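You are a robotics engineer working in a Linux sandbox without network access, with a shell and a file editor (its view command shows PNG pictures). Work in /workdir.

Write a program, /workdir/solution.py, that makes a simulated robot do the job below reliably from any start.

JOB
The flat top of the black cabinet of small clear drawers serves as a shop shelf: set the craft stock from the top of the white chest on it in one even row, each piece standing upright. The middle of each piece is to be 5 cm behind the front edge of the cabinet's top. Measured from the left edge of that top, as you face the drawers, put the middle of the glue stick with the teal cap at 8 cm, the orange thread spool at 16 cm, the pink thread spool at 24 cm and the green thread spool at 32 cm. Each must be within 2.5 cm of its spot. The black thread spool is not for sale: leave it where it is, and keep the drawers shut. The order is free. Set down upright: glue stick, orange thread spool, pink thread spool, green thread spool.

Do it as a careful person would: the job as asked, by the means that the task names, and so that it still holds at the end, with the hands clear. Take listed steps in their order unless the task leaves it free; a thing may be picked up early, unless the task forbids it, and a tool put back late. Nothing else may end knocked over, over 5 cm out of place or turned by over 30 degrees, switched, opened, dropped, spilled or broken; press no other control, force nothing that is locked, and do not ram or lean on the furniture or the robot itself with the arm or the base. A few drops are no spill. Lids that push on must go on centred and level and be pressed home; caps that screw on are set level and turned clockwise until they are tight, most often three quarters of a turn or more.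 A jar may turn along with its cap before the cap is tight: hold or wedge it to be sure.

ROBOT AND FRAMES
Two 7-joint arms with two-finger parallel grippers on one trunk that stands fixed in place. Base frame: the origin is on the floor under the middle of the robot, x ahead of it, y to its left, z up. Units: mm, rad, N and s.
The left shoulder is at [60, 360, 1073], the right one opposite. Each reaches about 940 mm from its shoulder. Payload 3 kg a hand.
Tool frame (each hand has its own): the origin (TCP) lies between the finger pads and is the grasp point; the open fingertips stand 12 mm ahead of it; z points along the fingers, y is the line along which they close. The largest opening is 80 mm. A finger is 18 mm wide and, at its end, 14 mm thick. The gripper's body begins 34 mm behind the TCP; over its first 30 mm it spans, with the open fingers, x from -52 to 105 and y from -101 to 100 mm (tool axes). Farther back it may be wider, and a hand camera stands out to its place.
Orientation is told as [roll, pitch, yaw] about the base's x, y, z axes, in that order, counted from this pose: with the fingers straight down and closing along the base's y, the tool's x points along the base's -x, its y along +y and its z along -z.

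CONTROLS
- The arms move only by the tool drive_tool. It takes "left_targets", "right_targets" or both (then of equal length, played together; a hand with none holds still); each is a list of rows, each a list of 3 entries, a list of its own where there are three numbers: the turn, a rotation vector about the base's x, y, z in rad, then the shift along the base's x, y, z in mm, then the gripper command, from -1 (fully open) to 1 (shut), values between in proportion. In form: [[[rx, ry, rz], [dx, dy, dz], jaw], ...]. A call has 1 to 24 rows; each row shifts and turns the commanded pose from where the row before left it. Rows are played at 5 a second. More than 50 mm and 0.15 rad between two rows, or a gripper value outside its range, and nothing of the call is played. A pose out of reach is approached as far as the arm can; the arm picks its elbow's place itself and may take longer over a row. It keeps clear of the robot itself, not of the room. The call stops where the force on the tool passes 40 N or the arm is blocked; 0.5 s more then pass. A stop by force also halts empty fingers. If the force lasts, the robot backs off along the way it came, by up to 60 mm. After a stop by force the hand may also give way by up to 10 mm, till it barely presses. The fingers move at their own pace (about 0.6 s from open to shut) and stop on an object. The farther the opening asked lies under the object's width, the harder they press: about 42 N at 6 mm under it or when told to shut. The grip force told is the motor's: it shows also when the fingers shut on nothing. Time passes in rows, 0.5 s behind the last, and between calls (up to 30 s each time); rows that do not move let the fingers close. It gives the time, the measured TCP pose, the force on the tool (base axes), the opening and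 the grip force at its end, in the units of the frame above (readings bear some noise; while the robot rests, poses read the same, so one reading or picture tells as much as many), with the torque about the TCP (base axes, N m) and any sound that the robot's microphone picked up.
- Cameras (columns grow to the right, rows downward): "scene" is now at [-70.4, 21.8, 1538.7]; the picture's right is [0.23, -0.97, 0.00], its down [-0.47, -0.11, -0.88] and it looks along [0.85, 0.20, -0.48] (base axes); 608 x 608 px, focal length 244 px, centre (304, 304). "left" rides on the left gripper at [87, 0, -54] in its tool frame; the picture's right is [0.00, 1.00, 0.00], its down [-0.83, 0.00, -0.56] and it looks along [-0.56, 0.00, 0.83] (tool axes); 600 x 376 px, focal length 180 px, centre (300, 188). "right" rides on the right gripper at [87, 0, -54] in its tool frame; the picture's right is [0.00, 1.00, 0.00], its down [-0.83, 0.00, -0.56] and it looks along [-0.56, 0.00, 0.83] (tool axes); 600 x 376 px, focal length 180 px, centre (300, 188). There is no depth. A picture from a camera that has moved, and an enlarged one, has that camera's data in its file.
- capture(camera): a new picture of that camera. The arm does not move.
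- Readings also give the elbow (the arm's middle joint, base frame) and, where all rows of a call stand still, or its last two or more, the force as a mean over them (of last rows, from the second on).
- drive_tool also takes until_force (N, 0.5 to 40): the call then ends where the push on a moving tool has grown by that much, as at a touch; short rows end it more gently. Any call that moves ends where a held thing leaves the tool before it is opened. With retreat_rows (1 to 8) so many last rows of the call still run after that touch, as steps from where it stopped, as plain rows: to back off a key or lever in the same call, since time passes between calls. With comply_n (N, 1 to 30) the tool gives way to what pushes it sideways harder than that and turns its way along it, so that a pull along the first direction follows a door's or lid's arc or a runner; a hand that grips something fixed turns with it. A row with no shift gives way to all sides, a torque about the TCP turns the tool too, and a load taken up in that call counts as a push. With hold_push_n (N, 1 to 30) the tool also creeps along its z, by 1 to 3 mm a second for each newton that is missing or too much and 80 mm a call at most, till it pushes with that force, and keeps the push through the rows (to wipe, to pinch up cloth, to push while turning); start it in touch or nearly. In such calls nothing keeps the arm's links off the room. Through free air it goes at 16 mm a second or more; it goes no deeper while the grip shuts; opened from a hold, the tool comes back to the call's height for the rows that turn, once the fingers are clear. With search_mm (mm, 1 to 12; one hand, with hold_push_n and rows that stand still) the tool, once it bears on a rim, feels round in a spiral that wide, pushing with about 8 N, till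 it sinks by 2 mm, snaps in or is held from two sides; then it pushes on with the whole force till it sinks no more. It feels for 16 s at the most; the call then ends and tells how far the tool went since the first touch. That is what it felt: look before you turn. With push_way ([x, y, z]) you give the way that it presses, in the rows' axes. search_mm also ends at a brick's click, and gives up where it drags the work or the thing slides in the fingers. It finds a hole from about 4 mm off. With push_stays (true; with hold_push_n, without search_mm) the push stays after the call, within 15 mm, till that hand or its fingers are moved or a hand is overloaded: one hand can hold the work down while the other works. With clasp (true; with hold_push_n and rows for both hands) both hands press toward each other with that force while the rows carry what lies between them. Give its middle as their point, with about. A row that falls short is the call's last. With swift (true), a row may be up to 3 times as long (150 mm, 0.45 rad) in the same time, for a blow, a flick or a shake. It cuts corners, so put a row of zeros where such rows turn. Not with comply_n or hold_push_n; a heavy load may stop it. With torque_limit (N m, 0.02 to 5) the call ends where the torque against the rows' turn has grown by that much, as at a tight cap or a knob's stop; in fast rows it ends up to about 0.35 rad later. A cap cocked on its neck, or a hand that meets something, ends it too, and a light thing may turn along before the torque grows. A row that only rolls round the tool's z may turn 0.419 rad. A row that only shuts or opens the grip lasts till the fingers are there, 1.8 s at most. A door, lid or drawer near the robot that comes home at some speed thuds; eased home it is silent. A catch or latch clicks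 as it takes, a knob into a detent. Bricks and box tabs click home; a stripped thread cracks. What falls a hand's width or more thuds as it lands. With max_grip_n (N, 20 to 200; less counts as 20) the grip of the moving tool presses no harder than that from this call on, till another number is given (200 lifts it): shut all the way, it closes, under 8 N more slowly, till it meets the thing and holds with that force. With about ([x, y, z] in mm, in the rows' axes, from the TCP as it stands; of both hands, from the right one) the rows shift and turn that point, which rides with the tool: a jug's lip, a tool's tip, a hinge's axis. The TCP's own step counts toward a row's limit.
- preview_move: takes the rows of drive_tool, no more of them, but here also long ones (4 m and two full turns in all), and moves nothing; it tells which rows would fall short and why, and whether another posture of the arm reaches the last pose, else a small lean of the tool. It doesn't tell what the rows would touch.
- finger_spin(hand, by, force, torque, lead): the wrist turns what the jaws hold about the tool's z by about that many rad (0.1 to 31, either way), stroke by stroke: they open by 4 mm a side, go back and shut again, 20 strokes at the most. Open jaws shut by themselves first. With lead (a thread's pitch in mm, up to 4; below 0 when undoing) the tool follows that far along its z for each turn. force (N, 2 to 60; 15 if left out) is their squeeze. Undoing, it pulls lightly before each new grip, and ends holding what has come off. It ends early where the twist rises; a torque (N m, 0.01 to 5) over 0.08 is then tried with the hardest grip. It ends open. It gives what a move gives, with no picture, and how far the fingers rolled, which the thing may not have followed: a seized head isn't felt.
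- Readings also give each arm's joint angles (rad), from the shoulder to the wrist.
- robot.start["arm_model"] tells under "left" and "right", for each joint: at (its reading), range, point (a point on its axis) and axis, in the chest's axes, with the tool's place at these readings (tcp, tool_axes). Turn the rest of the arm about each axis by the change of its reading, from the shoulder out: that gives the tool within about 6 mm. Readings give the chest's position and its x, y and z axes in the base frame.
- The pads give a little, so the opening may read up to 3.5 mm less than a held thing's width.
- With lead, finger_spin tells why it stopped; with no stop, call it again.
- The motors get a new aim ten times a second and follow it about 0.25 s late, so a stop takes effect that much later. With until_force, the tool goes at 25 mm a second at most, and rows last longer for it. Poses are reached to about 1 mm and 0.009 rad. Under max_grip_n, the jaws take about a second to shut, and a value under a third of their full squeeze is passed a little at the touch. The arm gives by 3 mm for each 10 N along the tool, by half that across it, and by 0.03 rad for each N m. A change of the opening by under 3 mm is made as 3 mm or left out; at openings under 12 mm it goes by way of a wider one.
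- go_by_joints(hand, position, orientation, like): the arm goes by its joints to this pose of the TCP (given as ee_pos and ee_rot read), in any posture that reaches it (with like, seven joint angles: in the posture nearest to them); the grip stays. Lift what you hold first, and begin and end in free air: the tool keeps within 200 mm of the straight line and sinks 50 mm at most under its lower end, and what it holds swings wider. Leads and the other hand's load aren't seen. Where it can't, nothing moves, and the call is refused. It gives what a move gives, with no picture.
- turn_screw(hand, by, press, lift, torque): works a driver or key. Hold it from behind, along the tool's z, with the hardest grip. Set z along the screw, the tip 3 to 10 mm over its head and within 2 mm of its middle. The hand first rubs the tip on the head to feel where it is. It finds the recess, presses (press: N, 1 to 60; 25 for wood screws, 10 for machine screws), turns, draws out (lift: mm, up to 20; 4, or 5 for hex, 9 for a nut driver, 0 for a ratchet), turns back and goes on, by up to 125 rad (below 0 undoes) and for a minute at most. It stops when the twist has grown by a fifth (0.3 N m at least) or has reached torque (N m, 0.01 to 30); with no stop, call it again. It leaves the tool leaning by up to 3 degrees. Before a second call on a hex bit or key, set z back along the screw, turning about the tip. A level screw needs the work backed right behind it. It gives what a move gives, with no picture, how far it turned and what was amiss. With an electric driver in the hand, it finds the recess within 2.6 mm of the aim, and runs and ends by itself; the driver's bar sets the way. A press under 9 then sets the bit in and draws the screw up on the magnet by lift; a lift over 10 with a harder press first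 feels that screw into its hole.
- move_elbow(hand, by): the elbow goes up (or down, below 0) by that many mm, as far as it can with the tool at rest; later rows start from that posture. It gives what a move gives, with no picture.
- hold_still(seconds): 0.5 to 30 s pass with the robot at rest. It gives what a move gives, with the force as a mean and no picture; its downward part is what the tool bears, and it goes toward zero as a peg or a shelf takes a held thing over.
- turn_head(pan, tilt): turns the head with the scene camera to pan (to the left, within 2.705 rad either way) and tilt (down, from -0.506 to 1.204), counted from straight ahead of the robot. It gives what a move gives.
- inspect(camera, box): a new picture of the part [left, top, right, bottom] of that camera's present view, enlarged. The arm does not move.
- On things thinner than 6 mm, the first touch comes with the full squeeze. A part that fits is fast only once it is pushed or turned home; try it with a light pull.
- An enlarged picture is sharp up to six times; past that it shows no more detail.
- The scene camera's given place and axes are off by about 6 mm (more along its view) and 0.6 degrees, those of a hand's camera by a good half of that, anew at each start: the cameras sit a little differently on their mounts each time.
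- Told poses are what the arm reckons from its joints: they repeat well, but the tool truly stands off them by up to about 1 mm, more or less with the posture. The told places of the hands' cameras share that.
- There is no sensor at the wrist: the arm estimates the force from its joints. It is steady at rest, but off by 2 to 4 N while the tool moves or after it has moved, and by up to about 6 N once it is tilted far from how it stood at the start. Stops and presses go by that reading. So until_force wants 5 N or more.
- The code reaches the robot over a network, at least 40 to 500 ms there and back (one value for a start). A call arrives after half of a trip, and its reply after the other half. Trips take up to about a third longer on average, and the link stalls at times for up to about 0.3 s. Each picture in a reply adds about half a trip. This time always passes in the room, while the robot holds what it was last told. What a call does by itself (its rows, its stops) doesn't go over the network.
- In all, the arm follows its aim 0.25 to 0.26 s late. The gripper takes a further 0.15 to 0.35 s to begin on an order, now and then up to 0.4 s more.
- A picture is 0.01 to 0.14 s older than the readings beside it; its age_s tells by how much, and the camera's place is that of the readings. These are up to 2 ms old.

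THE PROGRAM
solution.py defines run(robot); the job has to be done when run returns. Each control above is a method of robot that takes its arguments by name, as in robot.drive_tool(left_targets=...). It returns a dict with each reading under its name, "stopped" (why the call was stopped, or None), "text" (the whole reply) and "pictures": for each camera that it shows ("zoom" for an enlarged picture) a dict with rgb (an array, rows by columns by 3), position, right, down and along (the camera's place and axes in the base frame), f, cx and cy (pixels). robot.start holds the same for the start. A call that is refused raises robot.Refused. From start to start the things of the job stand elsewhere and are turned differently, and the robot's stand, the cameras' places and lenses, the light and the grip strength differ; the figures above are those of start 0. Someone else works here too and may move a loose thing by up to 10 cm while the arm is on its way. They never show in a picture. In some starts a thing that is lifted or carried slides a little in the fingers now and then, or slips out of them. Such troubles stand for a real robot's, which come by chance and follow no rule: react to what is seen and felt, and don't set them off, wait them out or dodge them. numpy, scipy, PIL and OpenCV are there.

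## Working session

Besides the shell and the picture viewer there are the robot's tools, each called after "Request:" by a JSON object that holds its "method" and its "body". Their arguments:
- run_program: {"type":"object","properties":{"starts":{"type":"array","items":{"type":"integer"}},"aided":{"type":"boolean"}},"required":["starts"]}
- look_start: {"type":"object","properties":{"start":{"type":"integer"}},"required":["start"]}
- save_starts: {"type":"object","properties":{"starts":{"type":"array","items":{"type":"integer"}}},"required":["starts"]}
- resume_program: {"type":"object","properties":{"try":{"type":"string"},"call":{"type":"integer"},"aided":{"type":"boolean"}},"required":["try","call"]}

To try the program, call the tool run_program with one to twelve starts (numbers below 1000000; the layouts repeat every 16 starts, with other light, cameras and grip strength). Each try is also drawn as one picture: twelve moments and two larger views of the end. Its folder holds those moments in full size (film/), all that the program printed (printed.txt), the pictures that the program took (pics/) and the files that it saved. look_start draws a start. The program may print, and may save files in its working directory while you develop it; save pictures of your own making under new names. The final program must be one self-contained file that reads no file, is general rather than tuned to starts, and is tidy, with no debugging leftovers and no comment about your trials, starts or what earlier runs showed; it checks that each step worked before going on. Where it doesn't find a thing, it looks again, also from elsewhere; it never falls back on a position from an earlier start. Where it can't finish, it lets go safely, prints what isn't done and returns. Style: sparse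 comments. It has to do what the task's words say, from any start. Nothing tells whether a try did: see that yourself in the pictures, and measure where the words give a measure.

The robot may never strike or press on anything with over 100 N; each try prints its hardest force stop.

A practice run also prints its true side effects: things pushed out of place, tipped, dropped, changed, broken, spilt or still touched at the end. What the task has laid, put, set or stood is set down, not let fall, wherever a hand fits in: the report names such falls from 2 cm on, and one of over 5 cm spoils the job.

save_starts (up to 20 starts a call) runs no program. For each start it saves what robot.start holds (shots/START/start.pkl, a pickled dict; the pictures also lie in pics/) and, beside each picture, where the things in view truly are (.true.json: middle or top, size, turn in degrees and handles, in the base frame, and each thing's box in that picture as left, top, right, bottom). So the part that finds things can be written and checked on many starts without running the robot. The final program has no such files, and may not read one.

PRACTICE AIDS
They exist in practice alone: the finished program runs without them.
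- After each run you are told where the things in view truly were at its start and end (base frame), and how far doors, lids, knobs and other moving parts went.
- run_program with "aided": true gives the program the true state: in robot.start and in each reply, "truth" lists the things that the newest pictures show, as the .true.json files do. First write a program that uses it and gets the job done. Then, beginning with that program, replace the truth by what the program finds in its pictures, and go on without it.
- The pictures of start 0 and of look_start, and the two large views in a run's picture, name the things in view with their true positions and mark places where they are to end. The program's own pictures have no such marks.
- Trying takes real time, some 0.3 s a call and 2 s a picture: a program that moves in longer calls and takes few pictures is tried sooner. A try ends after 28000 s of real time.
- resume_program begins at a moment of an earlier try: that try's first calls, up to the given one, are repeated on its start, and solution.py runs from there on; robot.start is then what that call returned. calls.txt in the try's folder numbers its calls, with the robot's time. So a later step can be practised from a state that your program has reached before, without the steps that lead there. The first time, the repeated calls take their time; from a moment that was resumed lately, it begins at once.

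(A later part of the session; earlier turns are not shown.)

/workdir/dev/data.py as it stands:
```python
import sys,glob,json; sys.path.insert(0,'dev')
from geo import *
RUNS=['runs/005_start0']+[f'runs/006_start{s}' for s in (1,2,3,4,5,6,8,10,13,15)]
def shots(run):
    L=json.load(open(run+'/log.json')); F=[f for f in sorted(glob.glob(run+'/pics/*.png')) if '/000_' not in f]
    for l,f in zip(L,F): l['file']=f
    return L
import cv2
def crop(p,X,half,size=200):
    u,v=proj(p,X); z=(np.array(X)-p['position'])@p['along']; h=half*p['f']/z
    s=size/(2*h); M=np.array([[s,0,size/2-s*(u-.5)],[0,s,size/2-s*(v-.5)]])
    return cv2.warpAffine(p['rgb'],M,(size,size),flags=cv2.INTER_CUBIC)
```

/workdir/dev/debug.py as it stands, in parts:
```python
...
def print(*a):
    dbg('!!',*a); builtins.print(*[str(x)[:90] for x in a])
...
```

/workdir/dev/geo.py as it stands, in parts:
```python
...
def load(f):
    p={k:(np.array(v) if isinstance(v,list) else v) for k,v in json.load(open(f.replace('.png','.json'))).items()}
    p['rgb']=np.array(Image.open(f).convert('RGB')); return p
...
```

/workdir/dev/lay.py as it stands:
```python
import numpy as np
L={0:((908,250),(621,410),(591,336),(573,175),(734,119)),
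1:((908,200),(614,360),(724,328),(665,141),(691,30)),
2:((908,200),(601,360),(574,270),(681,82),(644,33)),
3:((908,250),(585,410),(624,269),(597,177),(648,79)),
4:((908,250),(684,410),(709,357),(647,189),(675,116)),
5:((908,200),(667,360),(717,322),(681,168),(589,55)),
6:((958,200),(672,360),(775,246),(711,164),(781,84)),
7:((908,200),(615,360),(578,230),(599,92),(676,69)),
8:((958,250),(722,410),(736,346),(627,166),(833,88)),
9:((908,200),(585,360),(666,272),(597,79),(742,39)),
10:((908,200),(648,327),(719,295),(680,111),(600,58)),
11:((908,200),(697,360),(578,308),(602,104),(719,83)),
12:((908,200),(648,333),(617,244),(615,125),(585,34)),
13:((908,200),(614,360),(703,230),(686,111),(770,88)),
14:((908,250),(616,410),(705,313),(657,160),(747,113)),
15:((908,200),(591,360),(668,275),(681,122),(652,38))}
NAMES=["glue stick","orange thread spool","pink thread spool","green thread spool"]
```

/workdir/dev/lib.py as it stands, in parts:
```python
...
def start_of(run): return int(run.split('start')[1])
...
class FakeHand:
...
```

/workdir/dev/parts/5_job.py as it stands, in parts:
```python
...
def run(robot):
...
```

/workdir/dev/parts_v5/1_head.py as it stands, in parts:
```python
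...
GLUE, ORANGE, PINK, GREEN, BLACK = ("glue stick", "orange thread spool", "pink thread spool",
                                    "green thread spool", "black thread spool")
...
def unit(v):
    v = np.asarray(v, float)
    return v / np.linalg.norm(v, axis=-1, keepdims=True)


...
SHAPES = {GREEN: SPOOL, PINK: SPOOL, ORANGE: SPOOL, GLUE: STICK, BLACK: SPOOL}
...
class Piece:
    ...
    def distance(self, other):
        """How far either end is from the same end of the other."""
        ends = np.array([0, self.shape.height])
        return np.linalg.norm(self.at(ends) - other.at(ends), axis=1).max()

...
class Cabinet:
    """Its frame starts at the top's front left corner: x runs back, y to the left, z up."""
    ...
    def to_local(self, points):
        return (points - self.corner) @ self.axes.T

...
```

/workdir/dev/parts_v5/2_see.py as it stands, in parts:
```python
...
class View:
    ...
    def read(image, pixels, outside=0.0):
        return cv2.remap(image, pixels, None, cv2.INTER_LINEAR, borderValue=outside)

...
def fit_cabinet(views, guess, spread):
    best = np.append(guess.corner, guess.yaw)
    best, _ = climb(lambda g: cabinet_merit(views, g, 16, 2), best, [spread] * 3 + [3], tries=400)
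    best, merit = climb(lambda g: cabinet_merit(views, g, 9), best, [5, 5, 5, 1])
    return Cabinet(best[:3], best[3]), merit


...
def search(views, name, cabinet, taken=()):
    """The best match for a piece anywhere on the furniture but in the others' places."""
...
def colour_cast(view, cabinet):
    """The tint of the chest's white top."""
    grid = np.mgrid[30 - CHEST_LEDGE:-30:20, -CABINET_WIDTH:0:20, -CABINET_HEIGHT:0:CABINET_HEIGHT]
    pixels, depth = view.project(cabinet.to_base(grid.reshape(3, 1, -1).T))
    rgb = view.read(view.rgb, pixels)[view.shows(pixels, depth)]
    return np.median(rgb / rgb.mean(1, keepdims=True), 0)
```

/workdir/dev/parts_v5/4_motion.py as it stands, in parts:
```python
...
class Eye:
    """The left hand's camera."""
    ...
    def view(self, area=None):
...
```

View /workdir/dev/m.png

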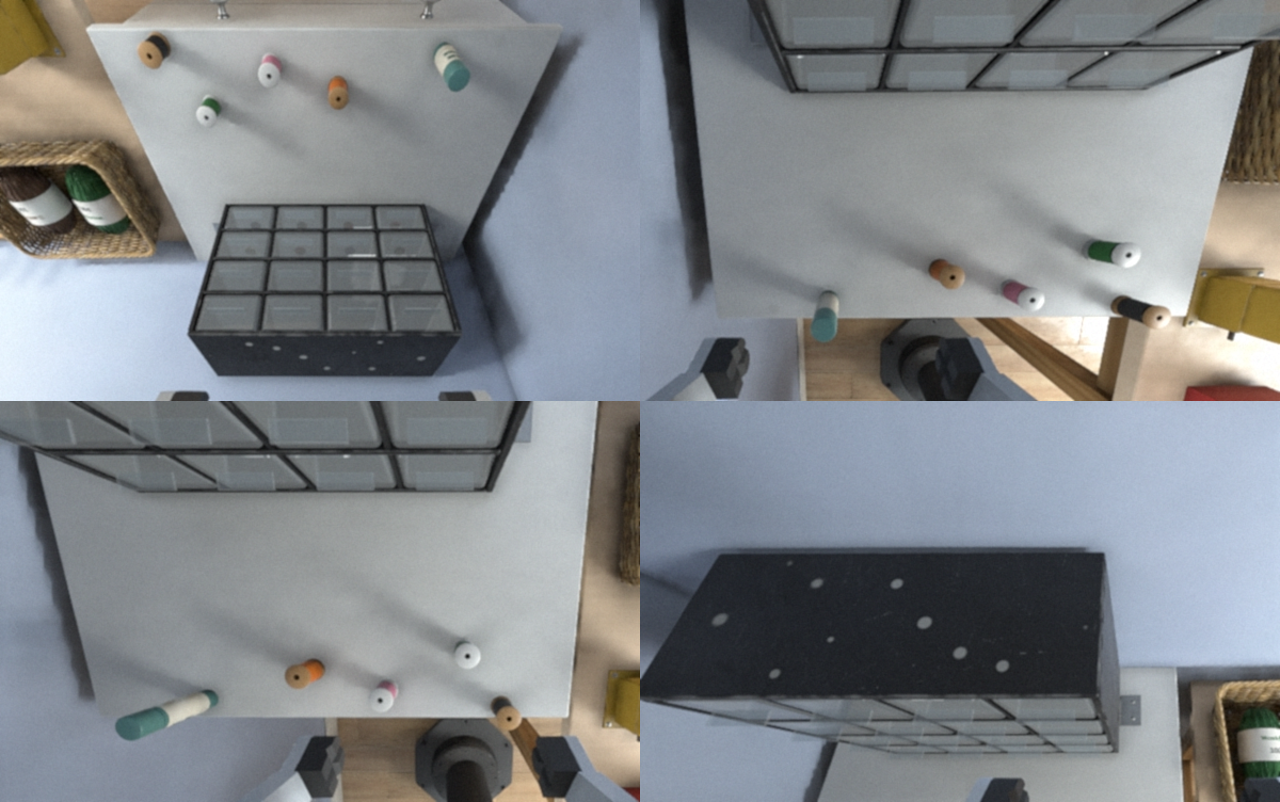

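```bash
cd /workdir/dev; cat > t13.py <<'E'
exec(open('/workdir/dev/lib.py').read())
from multiprocessing import Pool
CAM=np.array([[0,1,0],[-0.83,0,-0.56],[-0.56,0,0.83]]); CAM=unit(CAM)
def eye_for(f,cab,white=1.0):
    p=load(f); A=np.array([p['right'],p['down'],p['along']]).T@CAM
    h=FakeHand(dict(pos=p['position']-A@[87,0,-54],axes=A,width=80.,pose=[0]*5)); e=Eye(h,cab); e.mount=np.array([87,0,-54.]); e.white=white
    e.picture=lambda area=None: p; return e
def first_views(run):
    Z=sorted(glob.glob(f'{run}/pics/*_zoom.png'))[:4]; c=LAY[start_of(run)%16][0]; cab=Cabinet(np.array([c[0]-80,c[1]+200,1120.]),0.)
    V=[eye_for(f,cab).view() for f in Z]; cab=fit_cabinet(V,cab,4)[0]; w=colour_cast(V[0],cab)
    return cab,[eye_for(f,cab,w).view() for f in Z]
def one(run):
    cab,V=first_views(run); out=run.split('/')[-1]
    taken=[]
    for n in SHAPES:
        ms=[search(g,n,cab,taken) for g in (V[1:3],V[:1],V[:3])]
        if n==BLACK or not all(ms) or max(m.piece.distance(ms[0].piece) for m in ms)>10:
            out+=f' | {n[:3]} '+' '.join(f'{m.share:.2f}{np.round(cab.to_local(m.piece.middle)[:2]).astype(int)}{"" if m.piece.upright else "!"}' if m else 'none' for m in ms)
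        best=next(filter(None,ms),None)
        if best and n!=BLACK: taken.append(best.piece)
    return out
if __name__=='__main__':
    runs=[r for b in sys.argv[1:] for r in sorted(glob.glob(f'/workdir/runs/{b}_start*'))]
    print('\n'.join(Pool(2).map(one,runs,chunksize=1)))
E
export OMP_NUM_THREADS=1; time python3 t13.py 039 038 034 031 | sed 's/_start/_/'
```

```text
039_63 | gre 0.49[-175 -363] 0.56[-171 -352] none | pin 0.46[-147 -279] 0.59[-143 -269] none | ora 0.53[-160 -128] 0.75[-157 -117] none | glu 0.55[-237  -45] 0.67[-234  -33] none | bla none 0.73[-241 -410] none
039_64 | bla 0.51[-217 -420] 0.80[-218 -420] 0.60[-217 -420]
039_65 | gre none 0.64[-134 -369] none | pin none 0.86[-160 -258] 0.47[-162 -258]! | bla none 0.86[-221 -419] none
039_66 | gre 0.45[-178 -368] 0.75[-189 -367] none | pin 0.54[-140 -318] 0.80[-151 -318] none | ora 0.55[-247 -129] 0.90[-258 -129] none | glu 0.47[-221  -36] 0.76[-230  -39] none | bla none 0.81[-242 -420] none
039_67 | gre 0.65[-182 -369] 0.55[-177 -371] none | bla 0.49[-254 -418] 0.75[-250 -419] none
039_68 | gre 0.69[-150 -342]! 0.72[-157 -333] none | pin none 0.83[-185 -260] none | ora 0.74[-118  -93] 0.83[-124  -91] 0.68[-119  -93]! | bla 0.47[-152 -423] 0.76[-157 -420] none
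039_69 | gre 0.66[-239 -346] 0.80[-244 -346] none | bla 0.62[-170 -422] 0.76[-175 -422] 0.49[-172 -422]
039_70 | gre 0.78[ -96 -318] 0.60[ -84 -316] none | pin 0.85[-167 -238] 0.84[-155 -235] none | ora 0.93[-103 -156] 0.87[ -90 -151] 0.63[-103 -155] | glu 0.78[-206  -41] 0.75[-195  -37] 0.47[-206  -41] | bla 0.66[-215 -423] 0.79[-204 -420] none
039_71 | gre 0.49[-153 -329] 0.56[-148 -331] none | pin 0.46[-228 -305] 0.78[-225 -308] none | bla 0.46[-223 -416] 0.73[-219 -419] none
039_72 | gre 0.67[ -46 -358] 0.52[ -60 -363] none | pin 0.65[-249 -280] 0.85[-262 -285] none | ora 0.71[-140 -101] 0.75[-154 -109] none | glu 0.73[-153  -39] 0.67[-166  -45] 0.47[-154  -39] | bla 0.64[-165 -415] 0.70[-179 -419] none
039_73 | bla 0.56[-253 -418] 0.81[-255 -422] 0.51[-254 -419]
039_74 | bla 0.64[-190 -453] 0.77[-187 -452] 0.61[-189 -452]
038_55 | bla none 0.63[-225 -423] 0.46[-225 -422]
038_56 | gre 0.49[ -46 -358] 0.80[ -42 -362] 0.54[ -46 -358]! | bla 0.54[-165 -413] 0.78[-162 -418] none
038_57 | gre 0.66[ -90 -350]! 0.66[ -83 -362] none | pin 0.51[-231 -312]! 0.86[-228 -322] none | ora 0.58[-166 -129]! 0.80[-160 -131] 0.52[-165 -131]! | bla none 0.80[-249 -420] none
038_58 | gre 0.55[-234 -340] 0.66[-229 -335] none | pin 0.52[-154 -289] 0.83[-149 -284] 0.50[-152 -286]! | ora 0.63[-113 -109] 0.78[-107 -102] 0.63[-112 -105]! | glu 0.54[-182  -75] 0.63[-177  -69] none | bla 0.54[-198 -451] 0.67[-193 -446] none
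038_59 | gre 0.76[-107 -314] 0.49[-112 -322] none | pin 0.67[-225 -293] 0.72[-229 -300] none | ora 0.65[-250  -88] 0.85[-253  -97] 0.48[-250  -90]! | glu 0.75[-130  -34] 0.61[-134  -45] 0.47[-130  -37] | bla 0.70[-139 -417] 0.58[-143 -425] none
038_60 | gre 0.62[-243 -369] 0.60[-233 -363] none | pin 0.74[-213 -277] 0.75[-203 -272] none | ora 0.71[-211 -158] 0.77[-201 -152] 0.50[-211 -157] | glu 0.70[-180  -68] 0.66[-170  -62] none | bla 0.61[-189 -449] 0.68[-180 -445] none
038_61 | bla none 0.76[-226 -418] 0.45[-224 -420]
038_62 | gre 0.57[ -81 -335] 0.47[ -81 -344] none | pin 0.61[-170 -289] 0.70[-171 -297] none | bla 0.54[-220 -417] 0.75[-221 -425] none
034_49 | ora 0.76[-106  -67] 0.82[-108  -75] 0.62[-106  -69]! | bla 0.66[-225 -417] 0.84[-228 -424] none
034_50 | gre 0.69[-183 -365] 0.77[-187 -371] none | pin 0.80[-146 -316] 0.78[-150 -322] none | ora 0.65[-254 -126] 0.89[-257 -134] none | bla 0.50[-237 -419] 0.81[-240 -424] none
034_51 | gre none 0.83[-186 -369] none | pin 0.50[-232 -278] 0.90[-237 -270] none | ora 0.65[-205 -184] 0.90[-210 -178] 0.59[-205 -182]! | bla none 0.89[-259 -418] none
034_52 | bla 0.77[-151 -421] 0.81[-155 -419] 0.69[-152 -420]
034_53 | gre 0.63[-237 -352] 0.80[-238 -343] none | bla 0.69[-168 -426] 0.78[-170 -417] none
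034_54 | bla 0.52[-214 -422] 0.82[-217 -417] 0.50[-215 -419]
031_40 | bla 0.66[-165 -420] 0.74[-162 -418] 0.59[-164 -419]
031_41 | bla 0.45[-251 -420] 0.78[-249 -417] 0.46[-250 -419]
031_42 | gre 0.46[-230 -351]! 0.76[-234 -340] none | pin 0.68[-149 -297]! 0.83[-154 -286] none | ora 0.72[-109 -108] 0.84[-115 -101] 0.63[-110 -105]! | bla none 0.77[-196 -451] none
031_43 | gre 0.54[-109 -317] 0.70[-105 -316] none | bla 0.62[-140 -421] 0.78[-136 -418] 0.53[-138 -420]
031_44 | bla 0.64[-188 -447] 0.69[-191 -447] 0.61[-189 -447]
031_45 | bla 0.65[-224 -419] 0.81[-223 -422] 0.64[-224 -420]
031_46 | bla 0.64[-221 -422] 0.81[-220 -418] 0.57[-221 -421]
031_47 | bla 0.60[-247 -421] 0.83[-244 -420] 0.60[-246 -420]
real	4m39.736s
user	9m12.366s
sys	0m0.587s
```

```bash
cd /workdir; ls; ls dev dev/parts; wc -l dev/parts/*; cat dev/build.sh; cat dev/parts/1_head.py dev/parts/2_see.py
```

```text
dev
pics
runs
shots
solution.py
start0
dev:
3_plan_old.py
aided1.py
base.py
brief.sh
build.sh
cover.json
data.py
debug.py
ed.py
exp.py
geo.py
geom.py
ident.py
kin.py
lay.py
lib.py
m.png
m_left0.png
m_left1.png
m_right0.png
m_right1.png
m_scene0.png
m_scene1.png
mont.py
parts
parts_v1
parts_v2
parts_v3
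parts_v4
parts_v5
quiet.py
rel.py
t1.py
t10.py
t11.py
t12.py
t13.py
t2.py
t3.py
t4.py
t5.py
t6.py
t7.py
t8.py
t9.py
tplan.py
truecam.json
truecam.py
x_drop.py
x_rake.py
x_slip.py
x_slip2.py
x_stat.py
x_stuck.py

dev/parts:
1_head.py
2_see.py
3_plan.py
4_motion.py
5_job.py
  217 dev/parts/1_head.py
  344 dev/parts/2_see.py
  380 dev/parts/3_plan.py
  151 dev/parts/4_motion.py
  351 dev/parts/5_job.py
 1443 total
#!/bin/bash
cd /workdir; cat dev/parts/*.py > solution.py; [ "$1" = final ] || cat dev/debug.py $1 >> solution.py; python3 -c "import ast;ast.parse(open('solution.py').read())"; wc -l solution.py
"""Sets a glue stick and three thread spools in a row on top of the drawer cabinet.

The left arm does the work, guided by its hand camera. The row is at the end of its reach, so
pieces are taken with a leaning hand. A pose is [x, y, z, tilt, heading]: the TCP in mm, the
fingers' lean from straight down, and the way the camera's side of the hand faces, in degrees.
"""
from collections import Counter
from dataclasses import dataclass, field
from functools import lru_cache
from itertools import product

import cv2
import numpy as np
from scipy.spatial.transform import Rotation

UP = np.array([0.0, 0.0, 1.0])
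FINGERS_DOWN = np.diag([-1.0, 1.0, -1.0])

GLUE, ORANGE, PINK, GREEN, BLACK = ("glue stick", "orange thread spool", "pink thread spool",
                                    "green thread spool", "black thread spool")
ROW = {GREEN: 320.0, PINK: 240.0, ORANGE: 160.0, GLUE: 80.0}  # from the top's left edge
ROW_DEPTH = 50.0
ROW_TOLERANCE = 17.0

CABINET_WIDTH, CABINET_DEPTH, CABINET_HEIGHT = 400.0, 160.0, 300.0
CHEST_LEDGE, CHEST_SIDE = 275.0, 100.0  # how far the chest's top juts out round the cabinet

PADS = np.array([0.0, 0.0, 3.0])  # their middle, in the tool's frame
FINGERTIP = np.array([-9.0, 0.0, 12.0])  # the lowest edge of the leaning fingers
NARROW_OPENING, OPENING, WIDE_OPENING = 2.0, 52.0, 72.0


class Trouble(Exception):
    """A step did not work out."""


def unit(v):
    v = np.asarray(v, float)
    return v / np.linalg.norm(v, axis=-1, keepdims=True)


def level(heading):
    a = np.radians(heading)
    return np.stack([np.cos(a), np.sin(a), np.zeros_like(a)], -1)


def heading_of(v):
    return np.degrees(np.arctan2(v[1], v[0]))


def angle_between(a, b):
    return np.degrees(np.arccos(np.clip((a * b).sum(-1), -1, 1)))


def tool_axes(pose):
    """The tool's x, y and z as the columns of a matrix, for one pose or many."""
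    pose = np.asarray(pose, float)
    tilt, ahead = np.radians(pose[..., 3:4]), level(pose[..., 4])
    x = np.cos(tilt) * ahead + np.sin(tilt) * UP
    z = np.sin(tilt) * ahead - np.cos(tilt) * UP
    return np.stack([x, np.cross(z, x), z], -1)


def shifted(pose, by):
    pose = np.array(pose, float)
    pose[..., :3] += by
    return pose


def box_corners(low, high):
    return np.array(np.meshgrid(*zip(low, high)), float).reshape(3, -1).T


@dataclass(frozen=True)
class Shape:
    radius: float
    height: float
    grip: float  # height at which the pads take it
    tilt: float  # the hand's best tilt for that
    lean: float  # it still comes to stand if let go at this angle
    makeshift: tuple  # other heights to take it at when it lies, and by how much askew at most


SPOOL = Shape(13.7, 43.0, 24.0, 46.0, 13.0, ((4, 15), (21.5, 30), (39, 15)))
STICK = Shape(12.2, 91.0, 54.0, 55.0, 6.0, ((12, 45), (30, 45), (54, 45), (79, 45)))
SHAPES = {GREEN: SPOOL, PINK: SPOOL, ORANGE: SPOOL, GLUE: STICK, BLACK: SPOOL}


@dataclass
class Piece:
    name: str
    foot: np.ndarray
    axis: np.ndarray = field(default_factory=UP.copy)

    @classmethod
    def resting(cls, name, point, axis):
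        """The piece standing or lying with its middle over a point of a surface."""
        shape = SHAPES[name]
        rise = shape.height / 2 if abs(axis[2]) > 0.5 else shape.radius
        return cls(name, point + rise * UP - axis * shape.height / 2, axis)

    @property
    def shape(self):
        return SHAPES[self.name]

    @property
    def middle(self):
        return self.at(self.shape.height / 2)

    @property
    def upright(self):
        return self.axis[2] > 0.5

    @property
    def lying(self):
        return abs(self.axis[2]) <= 0.5

    def at(self, height):
        return self.foot + np.multiply.outer(height, self.axis)

    @property
    def lowest(self):
        along = self.axis[2]
        return (self.foot[2] + min(along, 0) * self.shape.height
                - self.shape.radius * np.sqrt(max(1 - along ** 2, 0)))

    def reversed(self):
        return Piece(self.name, self.at(self.shape.height), -self.axis)

    def turned(self, angle, pivot):
        turn = Rotation.from_euler("z", angle, degrees=True)
        return Piece(self.name, pivot + turn.apply(self.foot - pivot), turn.apply(self.axis))

    def to_tool(self, position, axes):
        return Piece(self.name, (self.foot - position) @ axes, self.axis @ axes)

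    def to_base(self, position, axes):
        return Piece(self.name, position + axes @ self.foot, axes @ self.axis)

    def distance(self, other):
        """How far either end is from the same end of the other."""
        ends = np.array([0, self.shape.height])
        return np.linalg.norm(self.at(ends) - other.at(ends), axis=1).max()

    def core(self):
        return self.at(np.linspace(0, self.shape.height, int(self.shape.height / 8) + 2))

    def gap(self, other):
        span = np.linalg.norm(self.core()[:, None] - other.core(), axis=2).min()
        return span - self.shape.radius - other.shape.radius

    def skin(self):
        a = unit(np.cross(self.axis, UP if self.lying else [1.0, 0, 0]))
        ring = level(np.arange(0, 360, 36.0)) @ [a, np.cross(self.axis, a), self.axis]
        return (self.core()[:, None] + self.shape.radius * ring).reshape(-1, 3)


@dataclass
class Cabinet:
    """Its frame starts at the top's front left corner: x runs back, y to the left, z up."""
    corner: np.ndarray
    yaw: float

    @property
    def axes(self):
        return np.array([level(self.yaw), level(self.yaw + 90), UP])

    def to_base(self, points):
        return self.corner + np.asarray(points, float) @ self.axes

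    def to_local(self, points):
        return (points - self.corner) @ self.axes.T

    def pose(self, x, y, z, tilt, heading=0.0):
        return np.array([*self.to_base([x, y, z]), tilt, heading])

    def home(self, tilt=30.0, heading=0.0):
        return self.pose(-170, -180, 60, tilt, heading)

    def home_for(self, pose):
        """Home, with the hand turned part of the way toward a pose."""
        return self.home(*np.clip(pose[3:], 0, [65, 30]))

    def aloft(self):
        return self.pose(-260, -180, 120, 30)

    def drawn_back(self, pose, most=np.inf):
        """A pose moved away from the drawers, till the hand can turn freely."""
        back = self.to_local(pose[:3])[0] - self.to_local(self.home()[:3])[0]
        return shifted(pose, -np.clip(back, 0, most) * self.axes[0])

    def spot(self, name):
        return self.to_base([ROW_DEPTH, -ROW[name], 0])

    @property
    def base(self):
        return self.corner[2] - CABINET_HEIGHT

    def carries(self, point):
        return point[2] > self.corner[2] - 30

    def body(self):
        low = [0, -CABINET_WIDTH, -CABINET_HEIGHT]
        return self.to_base(box_corners(low, [CABINET_DEPTH, 0, 0]))

    def chest(self):
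        low = [-CHEST_LEDGE, -CABINET_WIDTH - CHEST_SIDE, -CABINET_HEIGHT]
        return self.to_base(box_corners(low, [CABINET_DEPTH, CHEST_SIDE, -CABINET_HEIGHT]))

    def surface_under(self, point):
        """Height of the cabinet's or chest's top under a point, or None."""
        x, y, _ = self.to_local(point)
        if 0 < x < CABINET_DEPTH and -CABINET_WIDTH < y < 0:
            return self.corner[2]
        if -CHEST_LEDGE < x < CABINET_DEPTH and -CABINET_WIDTH - CHEST_SIDE < y < CHEST_SIDE:
            return self.base
        return None


# ---------------------------------------------------------------- seeing

# Hue, its tolerance, and the saturation from which a pixel counts as that colour.
COLOURS = {"orange": (23, 12, 0.55), "wood": (28, 18, 0.24), "pink": (337, 30, 0.16),
           "green": (125, 26, 0.2), "teal": (177, 26, 0.16)}
# Coloured bands as (colour, from, to, radius, weight), the most telling one first.
FLANGES = (("wood", 0, 6, 13.5, 1), ("wood", 37, 43, 13.5, 1))
BANDS = {GREEN: (("green", 6, 37, 11, 1),),
         PINK: (("pink", 6, 37, 11, 1),),
         ORANGE: (("wood", 6, 37, 11, 0.5), ("orange", 6, 37, 11, 0.5), *FLANGES),
         BLACK: (*FLANGES[::-1], ("black", 6, 37, 11, 1)),
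         GLUE: (("teal", 65, 91, 12.2, 1), ("teal", 0, 10, 11.5, 1))}
ENDS = {ORANGE: "wood", BLACK: "wood", GLUE: "teal"}
SURE, LIKELY = 0.45, 0.3  # shares of a piece's looks that the pictures must bear out


def climb(merit, start, spread, rounds=9, tries=120):
    """Maximises a function of many guesses at once by a narrowing random search."""
    rng = np.random.default_rng(0)
    best, scatter = np.array(start, float), np.diag(np.square(spread))
    for _ in range(rounds):
        guesses = np.vstack([best, rng.multivariate_normal(best, scatter, tries)])
        values = merit(guesses)
        elite = guesses[np.argsort(-values)[:tries // 8]]
        best, scatter = elite[0], 0.2 * scatter + 0.8 * np.cov(elite.T)
    return best, values.max()


class View:
    """A picture with its camera."""

    def __init__(self, picture, white=1.0):
        self.origin = np.array(picture["position"])
        self.axes = np.array([picture["right"], picture["down"], picture["along"]])
        self.f, self.centre = picture["f"], np.array([picture["cx"], picture["cy"]]) - 0.5
        self.rgb = cv2.GaussianBlur(np.float32(picture["rgb"] / white), (0, 0), 0.7)
        self.log = np.log(self.rgb + 12)
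        self.light = self.log.mean(2)
        self.clear_to = np.full(self.light.shape, 1e4, np.float32)
        self.telling, self.cues = {}, {}

    def project(self, points):
        local = np.float32(points - self.origin) @ np.float32(self.axes.T)
        depth = np.maximum(local[..., 2:], 1)
        return np.float32(local[..., :2] * self.f / depth + self.centre), depth[..., 0]

    @staticmethod
    def read(image, pixels, outside=0.0):
        return cv2.remap(image, pixels, None, cv2.INTER_LINEAR, borderValue=outside)

    def shows(self, pixels, depth):
        return depth < cv2.remap(self.clear_to, pixels, None, cv2.INTER_NEAREST)

    def outline(self, corners):
        """The pixels that a convex body covers, of which a part may lie behind the camera."""
        mask = np.zeros(self.light.shape, np.uint8)
        ahead = (corners - self.origin) @ self.axes[2] - 10
        front, behind = corners[ahead > 0], corners[ahead <= 0]
        if len(front):
            share = ahead[ahead > 0] / (ahead[ahead > 0] - ahead[ahead <= 0, None])
            cuts = front + share[..., None] * (behind[:, None] - front)
            pixels = self.project(np.vstack([front, *cuts]))[0]
            cv2.fillConvexPoly(mask, cv2.convexHull(np.int32(pixels.round())), 1)
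        return mask

    def block(self, corners):
        """Notes that a convex body hides what lies behind it."""
        covered = self.outline(corners) > 0
        self.clear_to[covered] = np.minimum(self.clear_to[covered], self.project(corners)[1].mean())

    def mark_furniture(self, cabinet):
        """Wood and black only tell of a spool where the background is neither."""
        chest, body = self.outline(cabinet.chest()), self.outline(cabinet.body())
        self.telling = {"wood": chest | body, "black": chest > body}

    def on_plane(self, pixel, height):
        ray = np.append((pixel - self.centre) / self.f, 1) @ self.axes
        return self.origin + ray * (height - self.origin[2]) / min(ray[2], -0.01)

    def cue(self, colour):
        """From 1 where a pixel has this colour to -1 where it has not."""
        if colour not in self.cues:
            hue, saturation, value = cv2.split(cv2.cvtColor(self.rgb, cv2.COLOR_RGB2HSV))
            if colour == "black":
                cue = np.clip((0.45 - value / np.percentile(value, 70)) / 0.12, -1, 1)
            else:
                middle, tolerance, least = COLOURS[colour]
                off = np.abs((hue - middle + 180) % 360 - 180)
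                strength = saturation * value / (value + 12)
                cue = np.clip(np.minimum((tolerance - off) / 6, (strength - least) / 0.08), -1, 1)
            self.cues[colour] = np.float32(np.where(self.telling.get(colour, True), cue,
                                                    np.minimum(cue, 0.2)))
        return self.cues[colour]

    def contrast(self, dark, light, blur=0.0):
        """How well points that should be dark stand out from their light partners, up to 1."""
        image = cv2.GaussianBlur(self.light, (0, 0), blur) if blur else self.light
        (a, depth), (b, _) = self.project(dark), self.project(light)
        seen = self.shows(a, depth) & self.shows(b, depth)
        return (np.tanh((self.read(image, b) - self.read(image, a)) / 0.6) * seen).mean(-1)


def edge_pairs(start, end, outward, n):
    """Points along a line, each with a partner beside it."""
    line = np.linspace(start, end, n + 2)[1:-1]
    return np.stack([line, line + outward])


def cabinet_pairs(margin):
    """Dark and light points of the cabinet: the bars between its drawers and its top's rim."""
    ys = np.linspace(-6.5, 6.5 - CABINET_WIDTH, 5)
    zs = np.linspace(-6.5, 2.5 - CABINET_HEIGHT, 5)
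    pairs = []
    for left, right in zip(ys, ys[1:]):
        for top, bottom in zip(zs, zs[1:]):
            pairs += [edge_pairs([4, left, top], [4, left, bottom], [0, -margin, 0], 2),
                      edge_pairs([4, right, top], [4, right, bottom], [0, margin, 0], 2),
                      edge_pairs([4, left, top], [4, right, top], [0, 0, -margin], 2),
                      edge_pairs([4, left, bottom], [4, right, bottom], [0, 0, margin], 2)]
    inset = margin / 2 + 2.5
    left, right, back = -inset, inset - CABINET_WIDTH, CABINET_DEPTH - inset
    pairs += [edge_pairs([0, left, 0], [back, left, 0], [0, margin, 0], 10),
              edge_pairs([0, right, 0], [back, right, 0], [0, -margin, 0], 10),
              edge_pairs([back, left, 0], [back, right, 0], [margin, 0, 0], 20)]
    return np.concatenate(pairs, 1)


def cabinet_merit(views, guesses, margin, blur=0.0):
    """For guesses [x, y, z, yaw] of the cabinet's corner."""
    axes = np.stack([level(guesses[:, 3]), level(guesses[:, 3] + 90),
                     np.tile(UP, (len(guesses), 1))], 1)
    dark, light = (guesses[:, None, :3] + points @ axes for points in cabinet_pairs(margin))
    return np.mean([view.contrast(dark, light, blur) for view in views], 0)


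def fit_cabinet(views, guess, spread):
    best = np.append(guess.corner, guess.yaw)
    best, _ = climb(lambda g: cabinet_merit(views, g, 16, 2), best, [spread] * 3 + [3], tries=400)
    best, merit = climb(lambda g: cabinet_merit(views, g, 9), best, [5, 5, 5, 1])
    return Cabinet(best[:3], best[3]), merit


def find_cabinet(view):
    """Searches the space that the arm can serve."""
    grid = np.mgrid[600:1101:25, 0:801:16, 900:1351:16, 0:1].reshape(4, -1).T.astype(float)
    merit = np.hstack([cabinet_merit([view], part, 30, 2) for part in np.array_split(grid, 20)])
    fits = [fit_cabinet([view], Cabinet(grid[i, :3], 0.0), 15) for i in np.argsort(-merit)[:4]]
    return max(fits, key=lambda fit: fit[1])


def pad_pairs(width):
    """Dark and light points round the outlines of both pads, in the tool's frame."""
    side, tip, rear, inner, outer = 8.0, 10.0, -5.5, width / 2 + 1, width / 2 + 9
    pairs = np.concatenate([
        edge_pairs([side, inner, tip - 1], [side, outer, tip - 1], [0, 0, 2], 8),
        edge_pairs([1 - side, inner, rear], [1 - side, outer, rear], [-2, 0, 0], 8),
        edge_pairs([side, outer - 1, tip], [side, outer - 1, rear], [0, 2, 0], 6),
        edge_pairs([side, outer - 1, rear], [-side, outer - 1, rear], [0, 2, 0], 6),
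        edge_pairs([-side, inner + 1, tip], [-side, inner + 1, rear], [0, -2, 0], 6)], 1)
    return np.concatenate([pairs, pairs * [1, -1, 1]], 1)


def fit_mount(view, axes, width, told):
    """The camera's true place in the tool's frame, from where it sees the pads."""
    dark, light = pad_pairs(width)

    def merit(mounts, blur):
        a, b = (view.origin + (points - mounts[:, None]) @ axes.T for points in (dark, light))
        return view.contrast(a, b, blur)

    mount, _ = climb(lambda m: merit(m, 2.5), told, [4, 4, 4], tries=400)
    return climb(lambda m: merit(m, 0), mount, [1, 1, 1])


@lru_cache
def patches(name):
    """The coloured parts of a piece as (colour, points, normals, areas, hidden by its ends).
    The z axis is the piece's own; of its sides only the half toward +x is given."""
    shape, parts = SHAPES[name], []
    turn = np.radians(np.arange(-82.5, 90, 15))
    out = np.stack([np.cos(turn), np.sin(turn), 0 * turn], 1)
    for colour, low, high, radius, weight in BANDS[name]:
        n = int(np.ceil((high - low) / 3))
        heights = low + (np.arange(n) + 0.5) * (high - low) / n
        points = (radius * out + heights[:, None, None] * UP).reshape(-1, 3)
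        area = weight * np.pi * radius * (high - low) / len(points)
        sunk = (low, high) if radius < shape.radius - 1.5 else None
        parts.append((colour, points, np.tile(out, (n, 1)), area, sunk))
    if name in ENDS:
        k = np.arange(60) + 0.5
        disc = shape.radius * np.sqrt(k / 60)[:, None] * level(137.5 * k)
        for points, normal in ((disc, -UP), (disc + shape.height * UP, UP)):
            parts.append((ENDS[name], points, np.tile(normal, (60, 1)),
                          np.pi * shape.radius ** 2 / 60, None))
    return parts


def evidence(view, name, feet, axes, distance):
    """How much of a piece a view bears out, and how much it could, for many poses (in mm2)."""
    shape = SHAPES[name]
    eye = view.origin - feet
    rise = (eye * axes).sum(1, keepdims=True)
    front = eye - rise * axes + 1e-6
    reach = np.linalg.norm(front, axis=1, keepdims=True)
    frames = np.stack([front / reach, np.cross(axes, front / reach), axes], 1)
    eye = np.hstack([reach, 0 * reach, rise])[:, None]

    def project(points):
        return view.project(feet[:, None] + points @ frames)

    def facing(points, normals):
        rays = eye - points
        span = np.linalg.norm(rays, axis=2)
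        return np.maximum((rays * normals).sum(2), 0) / span, (distance / span) ** 2

    terms = []
    for colour, points, normals, area, sunk in patches(name):
        pixels, depth = project(points)
        slant, nearness = facing(points, normals)
        weight = area * slant * nearness * view.shows(pixels, depth)
        if sunk:
            heights = points[:, 2]
            share = np.abs(np.clip(rise, *sunk) - heights) / (np.abs(rise - heights) + 0.1)
            past = points[:, :2] + share[..., None] * (eye[..., :2] - points[:, :2])
            weight *= np.clip(np.linalg.norm(past, axis=2) - shape.radius + 0.5, 0, 1)
        terms.append((weight, view.read(view.cue(colour), pixels)))

    ring = level(np.arange(0, 360, 15.0))
    for end, normal in ((0 * UP, -UP), (shape.height * UP, UP)):
        (a, depth), (b, _) = (project(end + (shape.radius + d) * ring) for d in (-1.3, 1.3))
        step = np.linalg.norm(view.read(view.log, a) - view.read(view.log, b), axis=2)
        slant = facing(end[None], normal)[0]
        terms.append((8 * np.minimum(3 * slant, 1) * view.shows(a, depth), np.tanh(step / 0.25)))
    if shape is SPOOL:
        top = shape.height * UP
        (a, depth), (b, _) = (project(top + r * ring[::2]) for r in (1.8, 5.5))
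        step = view.read(view.light, b) - view.read(view.light, a)
        slant = facing(top[None], UP)[0]
        terms.append((25 * slant * view.shows(a, depth), 1.6 * np.tanh(step / 0.4) - 0.6))
    return sum((w * cue).sum(1) for w, cue in terms), sum(w.sum(1) for w, _ in terms)


def spill(view, piece):
    """How much of its colour lies just outside a piece's outline (in mm2)."""
    depth = view.project(piece.middle)[1]
    scale = view.f / depth
    away = cv2.distanceTransform(1 - view.outline(piece.skin()), cv2.DIST_L2, 3)
    around = (2 * scale < away) & (away < 12 * scale) & (depth < view.clear_to)
    return (view.cue(BANDS[piece.name][0][0])[around] > 0.25).sum() / scale ** 2


@dataclass
class Match:
    piece: Piece
    found: float
    possible: float

    @property
    def share(self):
        return self.found / max(self.possible, 300)

    @property
    def merit(self):
        return self.found + 70 * self.piece.upright


def fit_piece(views, piece, shifts, turn=None, pivot=None, stiffness=0.0):
    """Moves a piece till it matches the views: by multiples of the shifts, and by a multiple
    of a rotation vector about the pivot. The stiffness is what a multiple of 1 costs."""
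    pivot = piece.middle if pivot is None else pivot

    def posed(guesses):
        feet, axes = piece.foot, np.tile(piece.axis, (len(guesses), 1))
        if turn is not None:
            turns = Rotation.from_rotvec(guesses[:, -1:] * turn)
            feet, axes = pivot + turns.apply(piece.foot - pivot), turns.apply(piece.axis)
        return feet + guesses[:, :len(shifts)] @ shifts, axes

    def total(guesses):
        return sum(np.array(evidence(view, piece.name, *posed(guesses),
                                     np.linalg.norm(view.origin - piece.middle))) for view in views)

    n = len(shifts) + (turn is not None)
    best, _ = climb(lambda g: total(g)[0] - stiffness * (g ** 2).sum(1), np.zeros(n), np.ones(n),
                    rounds=n + 4)
    (foot,), (axis,) = posed(best[None])
    fitted, (found, possible) = Piece(piece.name, foot, axis), total(best[None])[:, 0]
    return Match(fitted, found - sum(spill(view, fitted) for view in views), possible)


def fit_resting(views, piece):
    """Fits a piece on its surface, either way round."""
    shifts = 5 * np.eye(3)[:2]
    match = fit_piece(views, piece, shifts, 0.2 * UP if piece.lying else None, stiffness=1)
    other = fit_piece(views, match.piece.reversed(), shifts / 3, stiffness=1)
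    margin = 150 if piece.shape is STICK else 40  # the stick's two ends look alike
    return other if other.found > match.found + margin else match


def guesses_from_colour(view, name, cabinet):
    """Ways in which the piece could rest where the view shows a patch of its colour."""
    colour, low, high, _, _ = BANDS[name][0]
    _, _, stats, centres = cv2.connectedComponentsWithStats(np.uint8(view.cue(colour) > 0))
    for area, centre in zip(stats[1:, cv2.CC_STAT_AREA], centres[1:]):
        for height in (cabinet.corner[2], cabinet.base):
            size = area * (view.project(view.on_plane(centre, height))[1] / view.f) ** 2
            if not 60 < size < 9000 or height > view.origin[2] - 50:
                continue
            for axis in (UP, -UP, *level(np.arange(0, 360, 20.0))):
                piece = Piece.resting(name, height * UP, axis)
                band = piece.at((low + high) / 2)
                piece.foot = piece.foot + view.on_plane(centre, band[2]) - band
                if cabinet.surface_under(piece.middle) == height:
                    yield piece


def search(views, name, cabinet, taken=()):
    """The best match for a piece anywhere on the furniture but in the others' places."""
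    guesses = [piece for view in views for piece in guesses_from_colour(view, name, cabinet)
               if all(np.linalg.norm(piece.middle - other.middle) > 20 for other in taken)]
    matches = []
    for rise, count in ((1, 2), (0, 3), (-1, 1)):
        group = [piece for piece in guesses if piece.axis[2] == rise]
        if group:
            feet, axes = np.array([(piece.foot, piece.axis) for piece in group]).transpose(1, 0, 2)
            middles = feet + axes * SHAPES[name].height / 2
            found = sum(evidence(view, name, feet, axes,
                                 np.linalg.norm(view.origin - middles, axis=1)[:, None])[0]
                        for view in views)
            matches += [fit_resting(views, group[i]) for i in np.argsort(-found)[:count]]
    matches = [match for match in matches if match.share > SURE
               and cabinet.surface_under(match.piece.middle)
               and all(match.piece.gap(other) > -10 for other in taken)]
    return max(matches, key=lambda match: match.merit, default=None)


def colour_cast(view, cabinet):
    """The tint of the chest's white top."""
    grid = np.mgrid[30 - CHEST_LEDGE:-30:20, -CABINET_WIDTH:0:20, -CABINET_HEIGHT:0:CABINET_HEIGHT]
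    pixels, depth = view.project(cabinet.to_base(grid.reshape(3, 1, -1).T))
    rgb = view.read(view.rgb, pixels)[view.shows(pixels, depth)]
    return np.median(rgb / rgb.mean(1, keepdims=True), 0)
```

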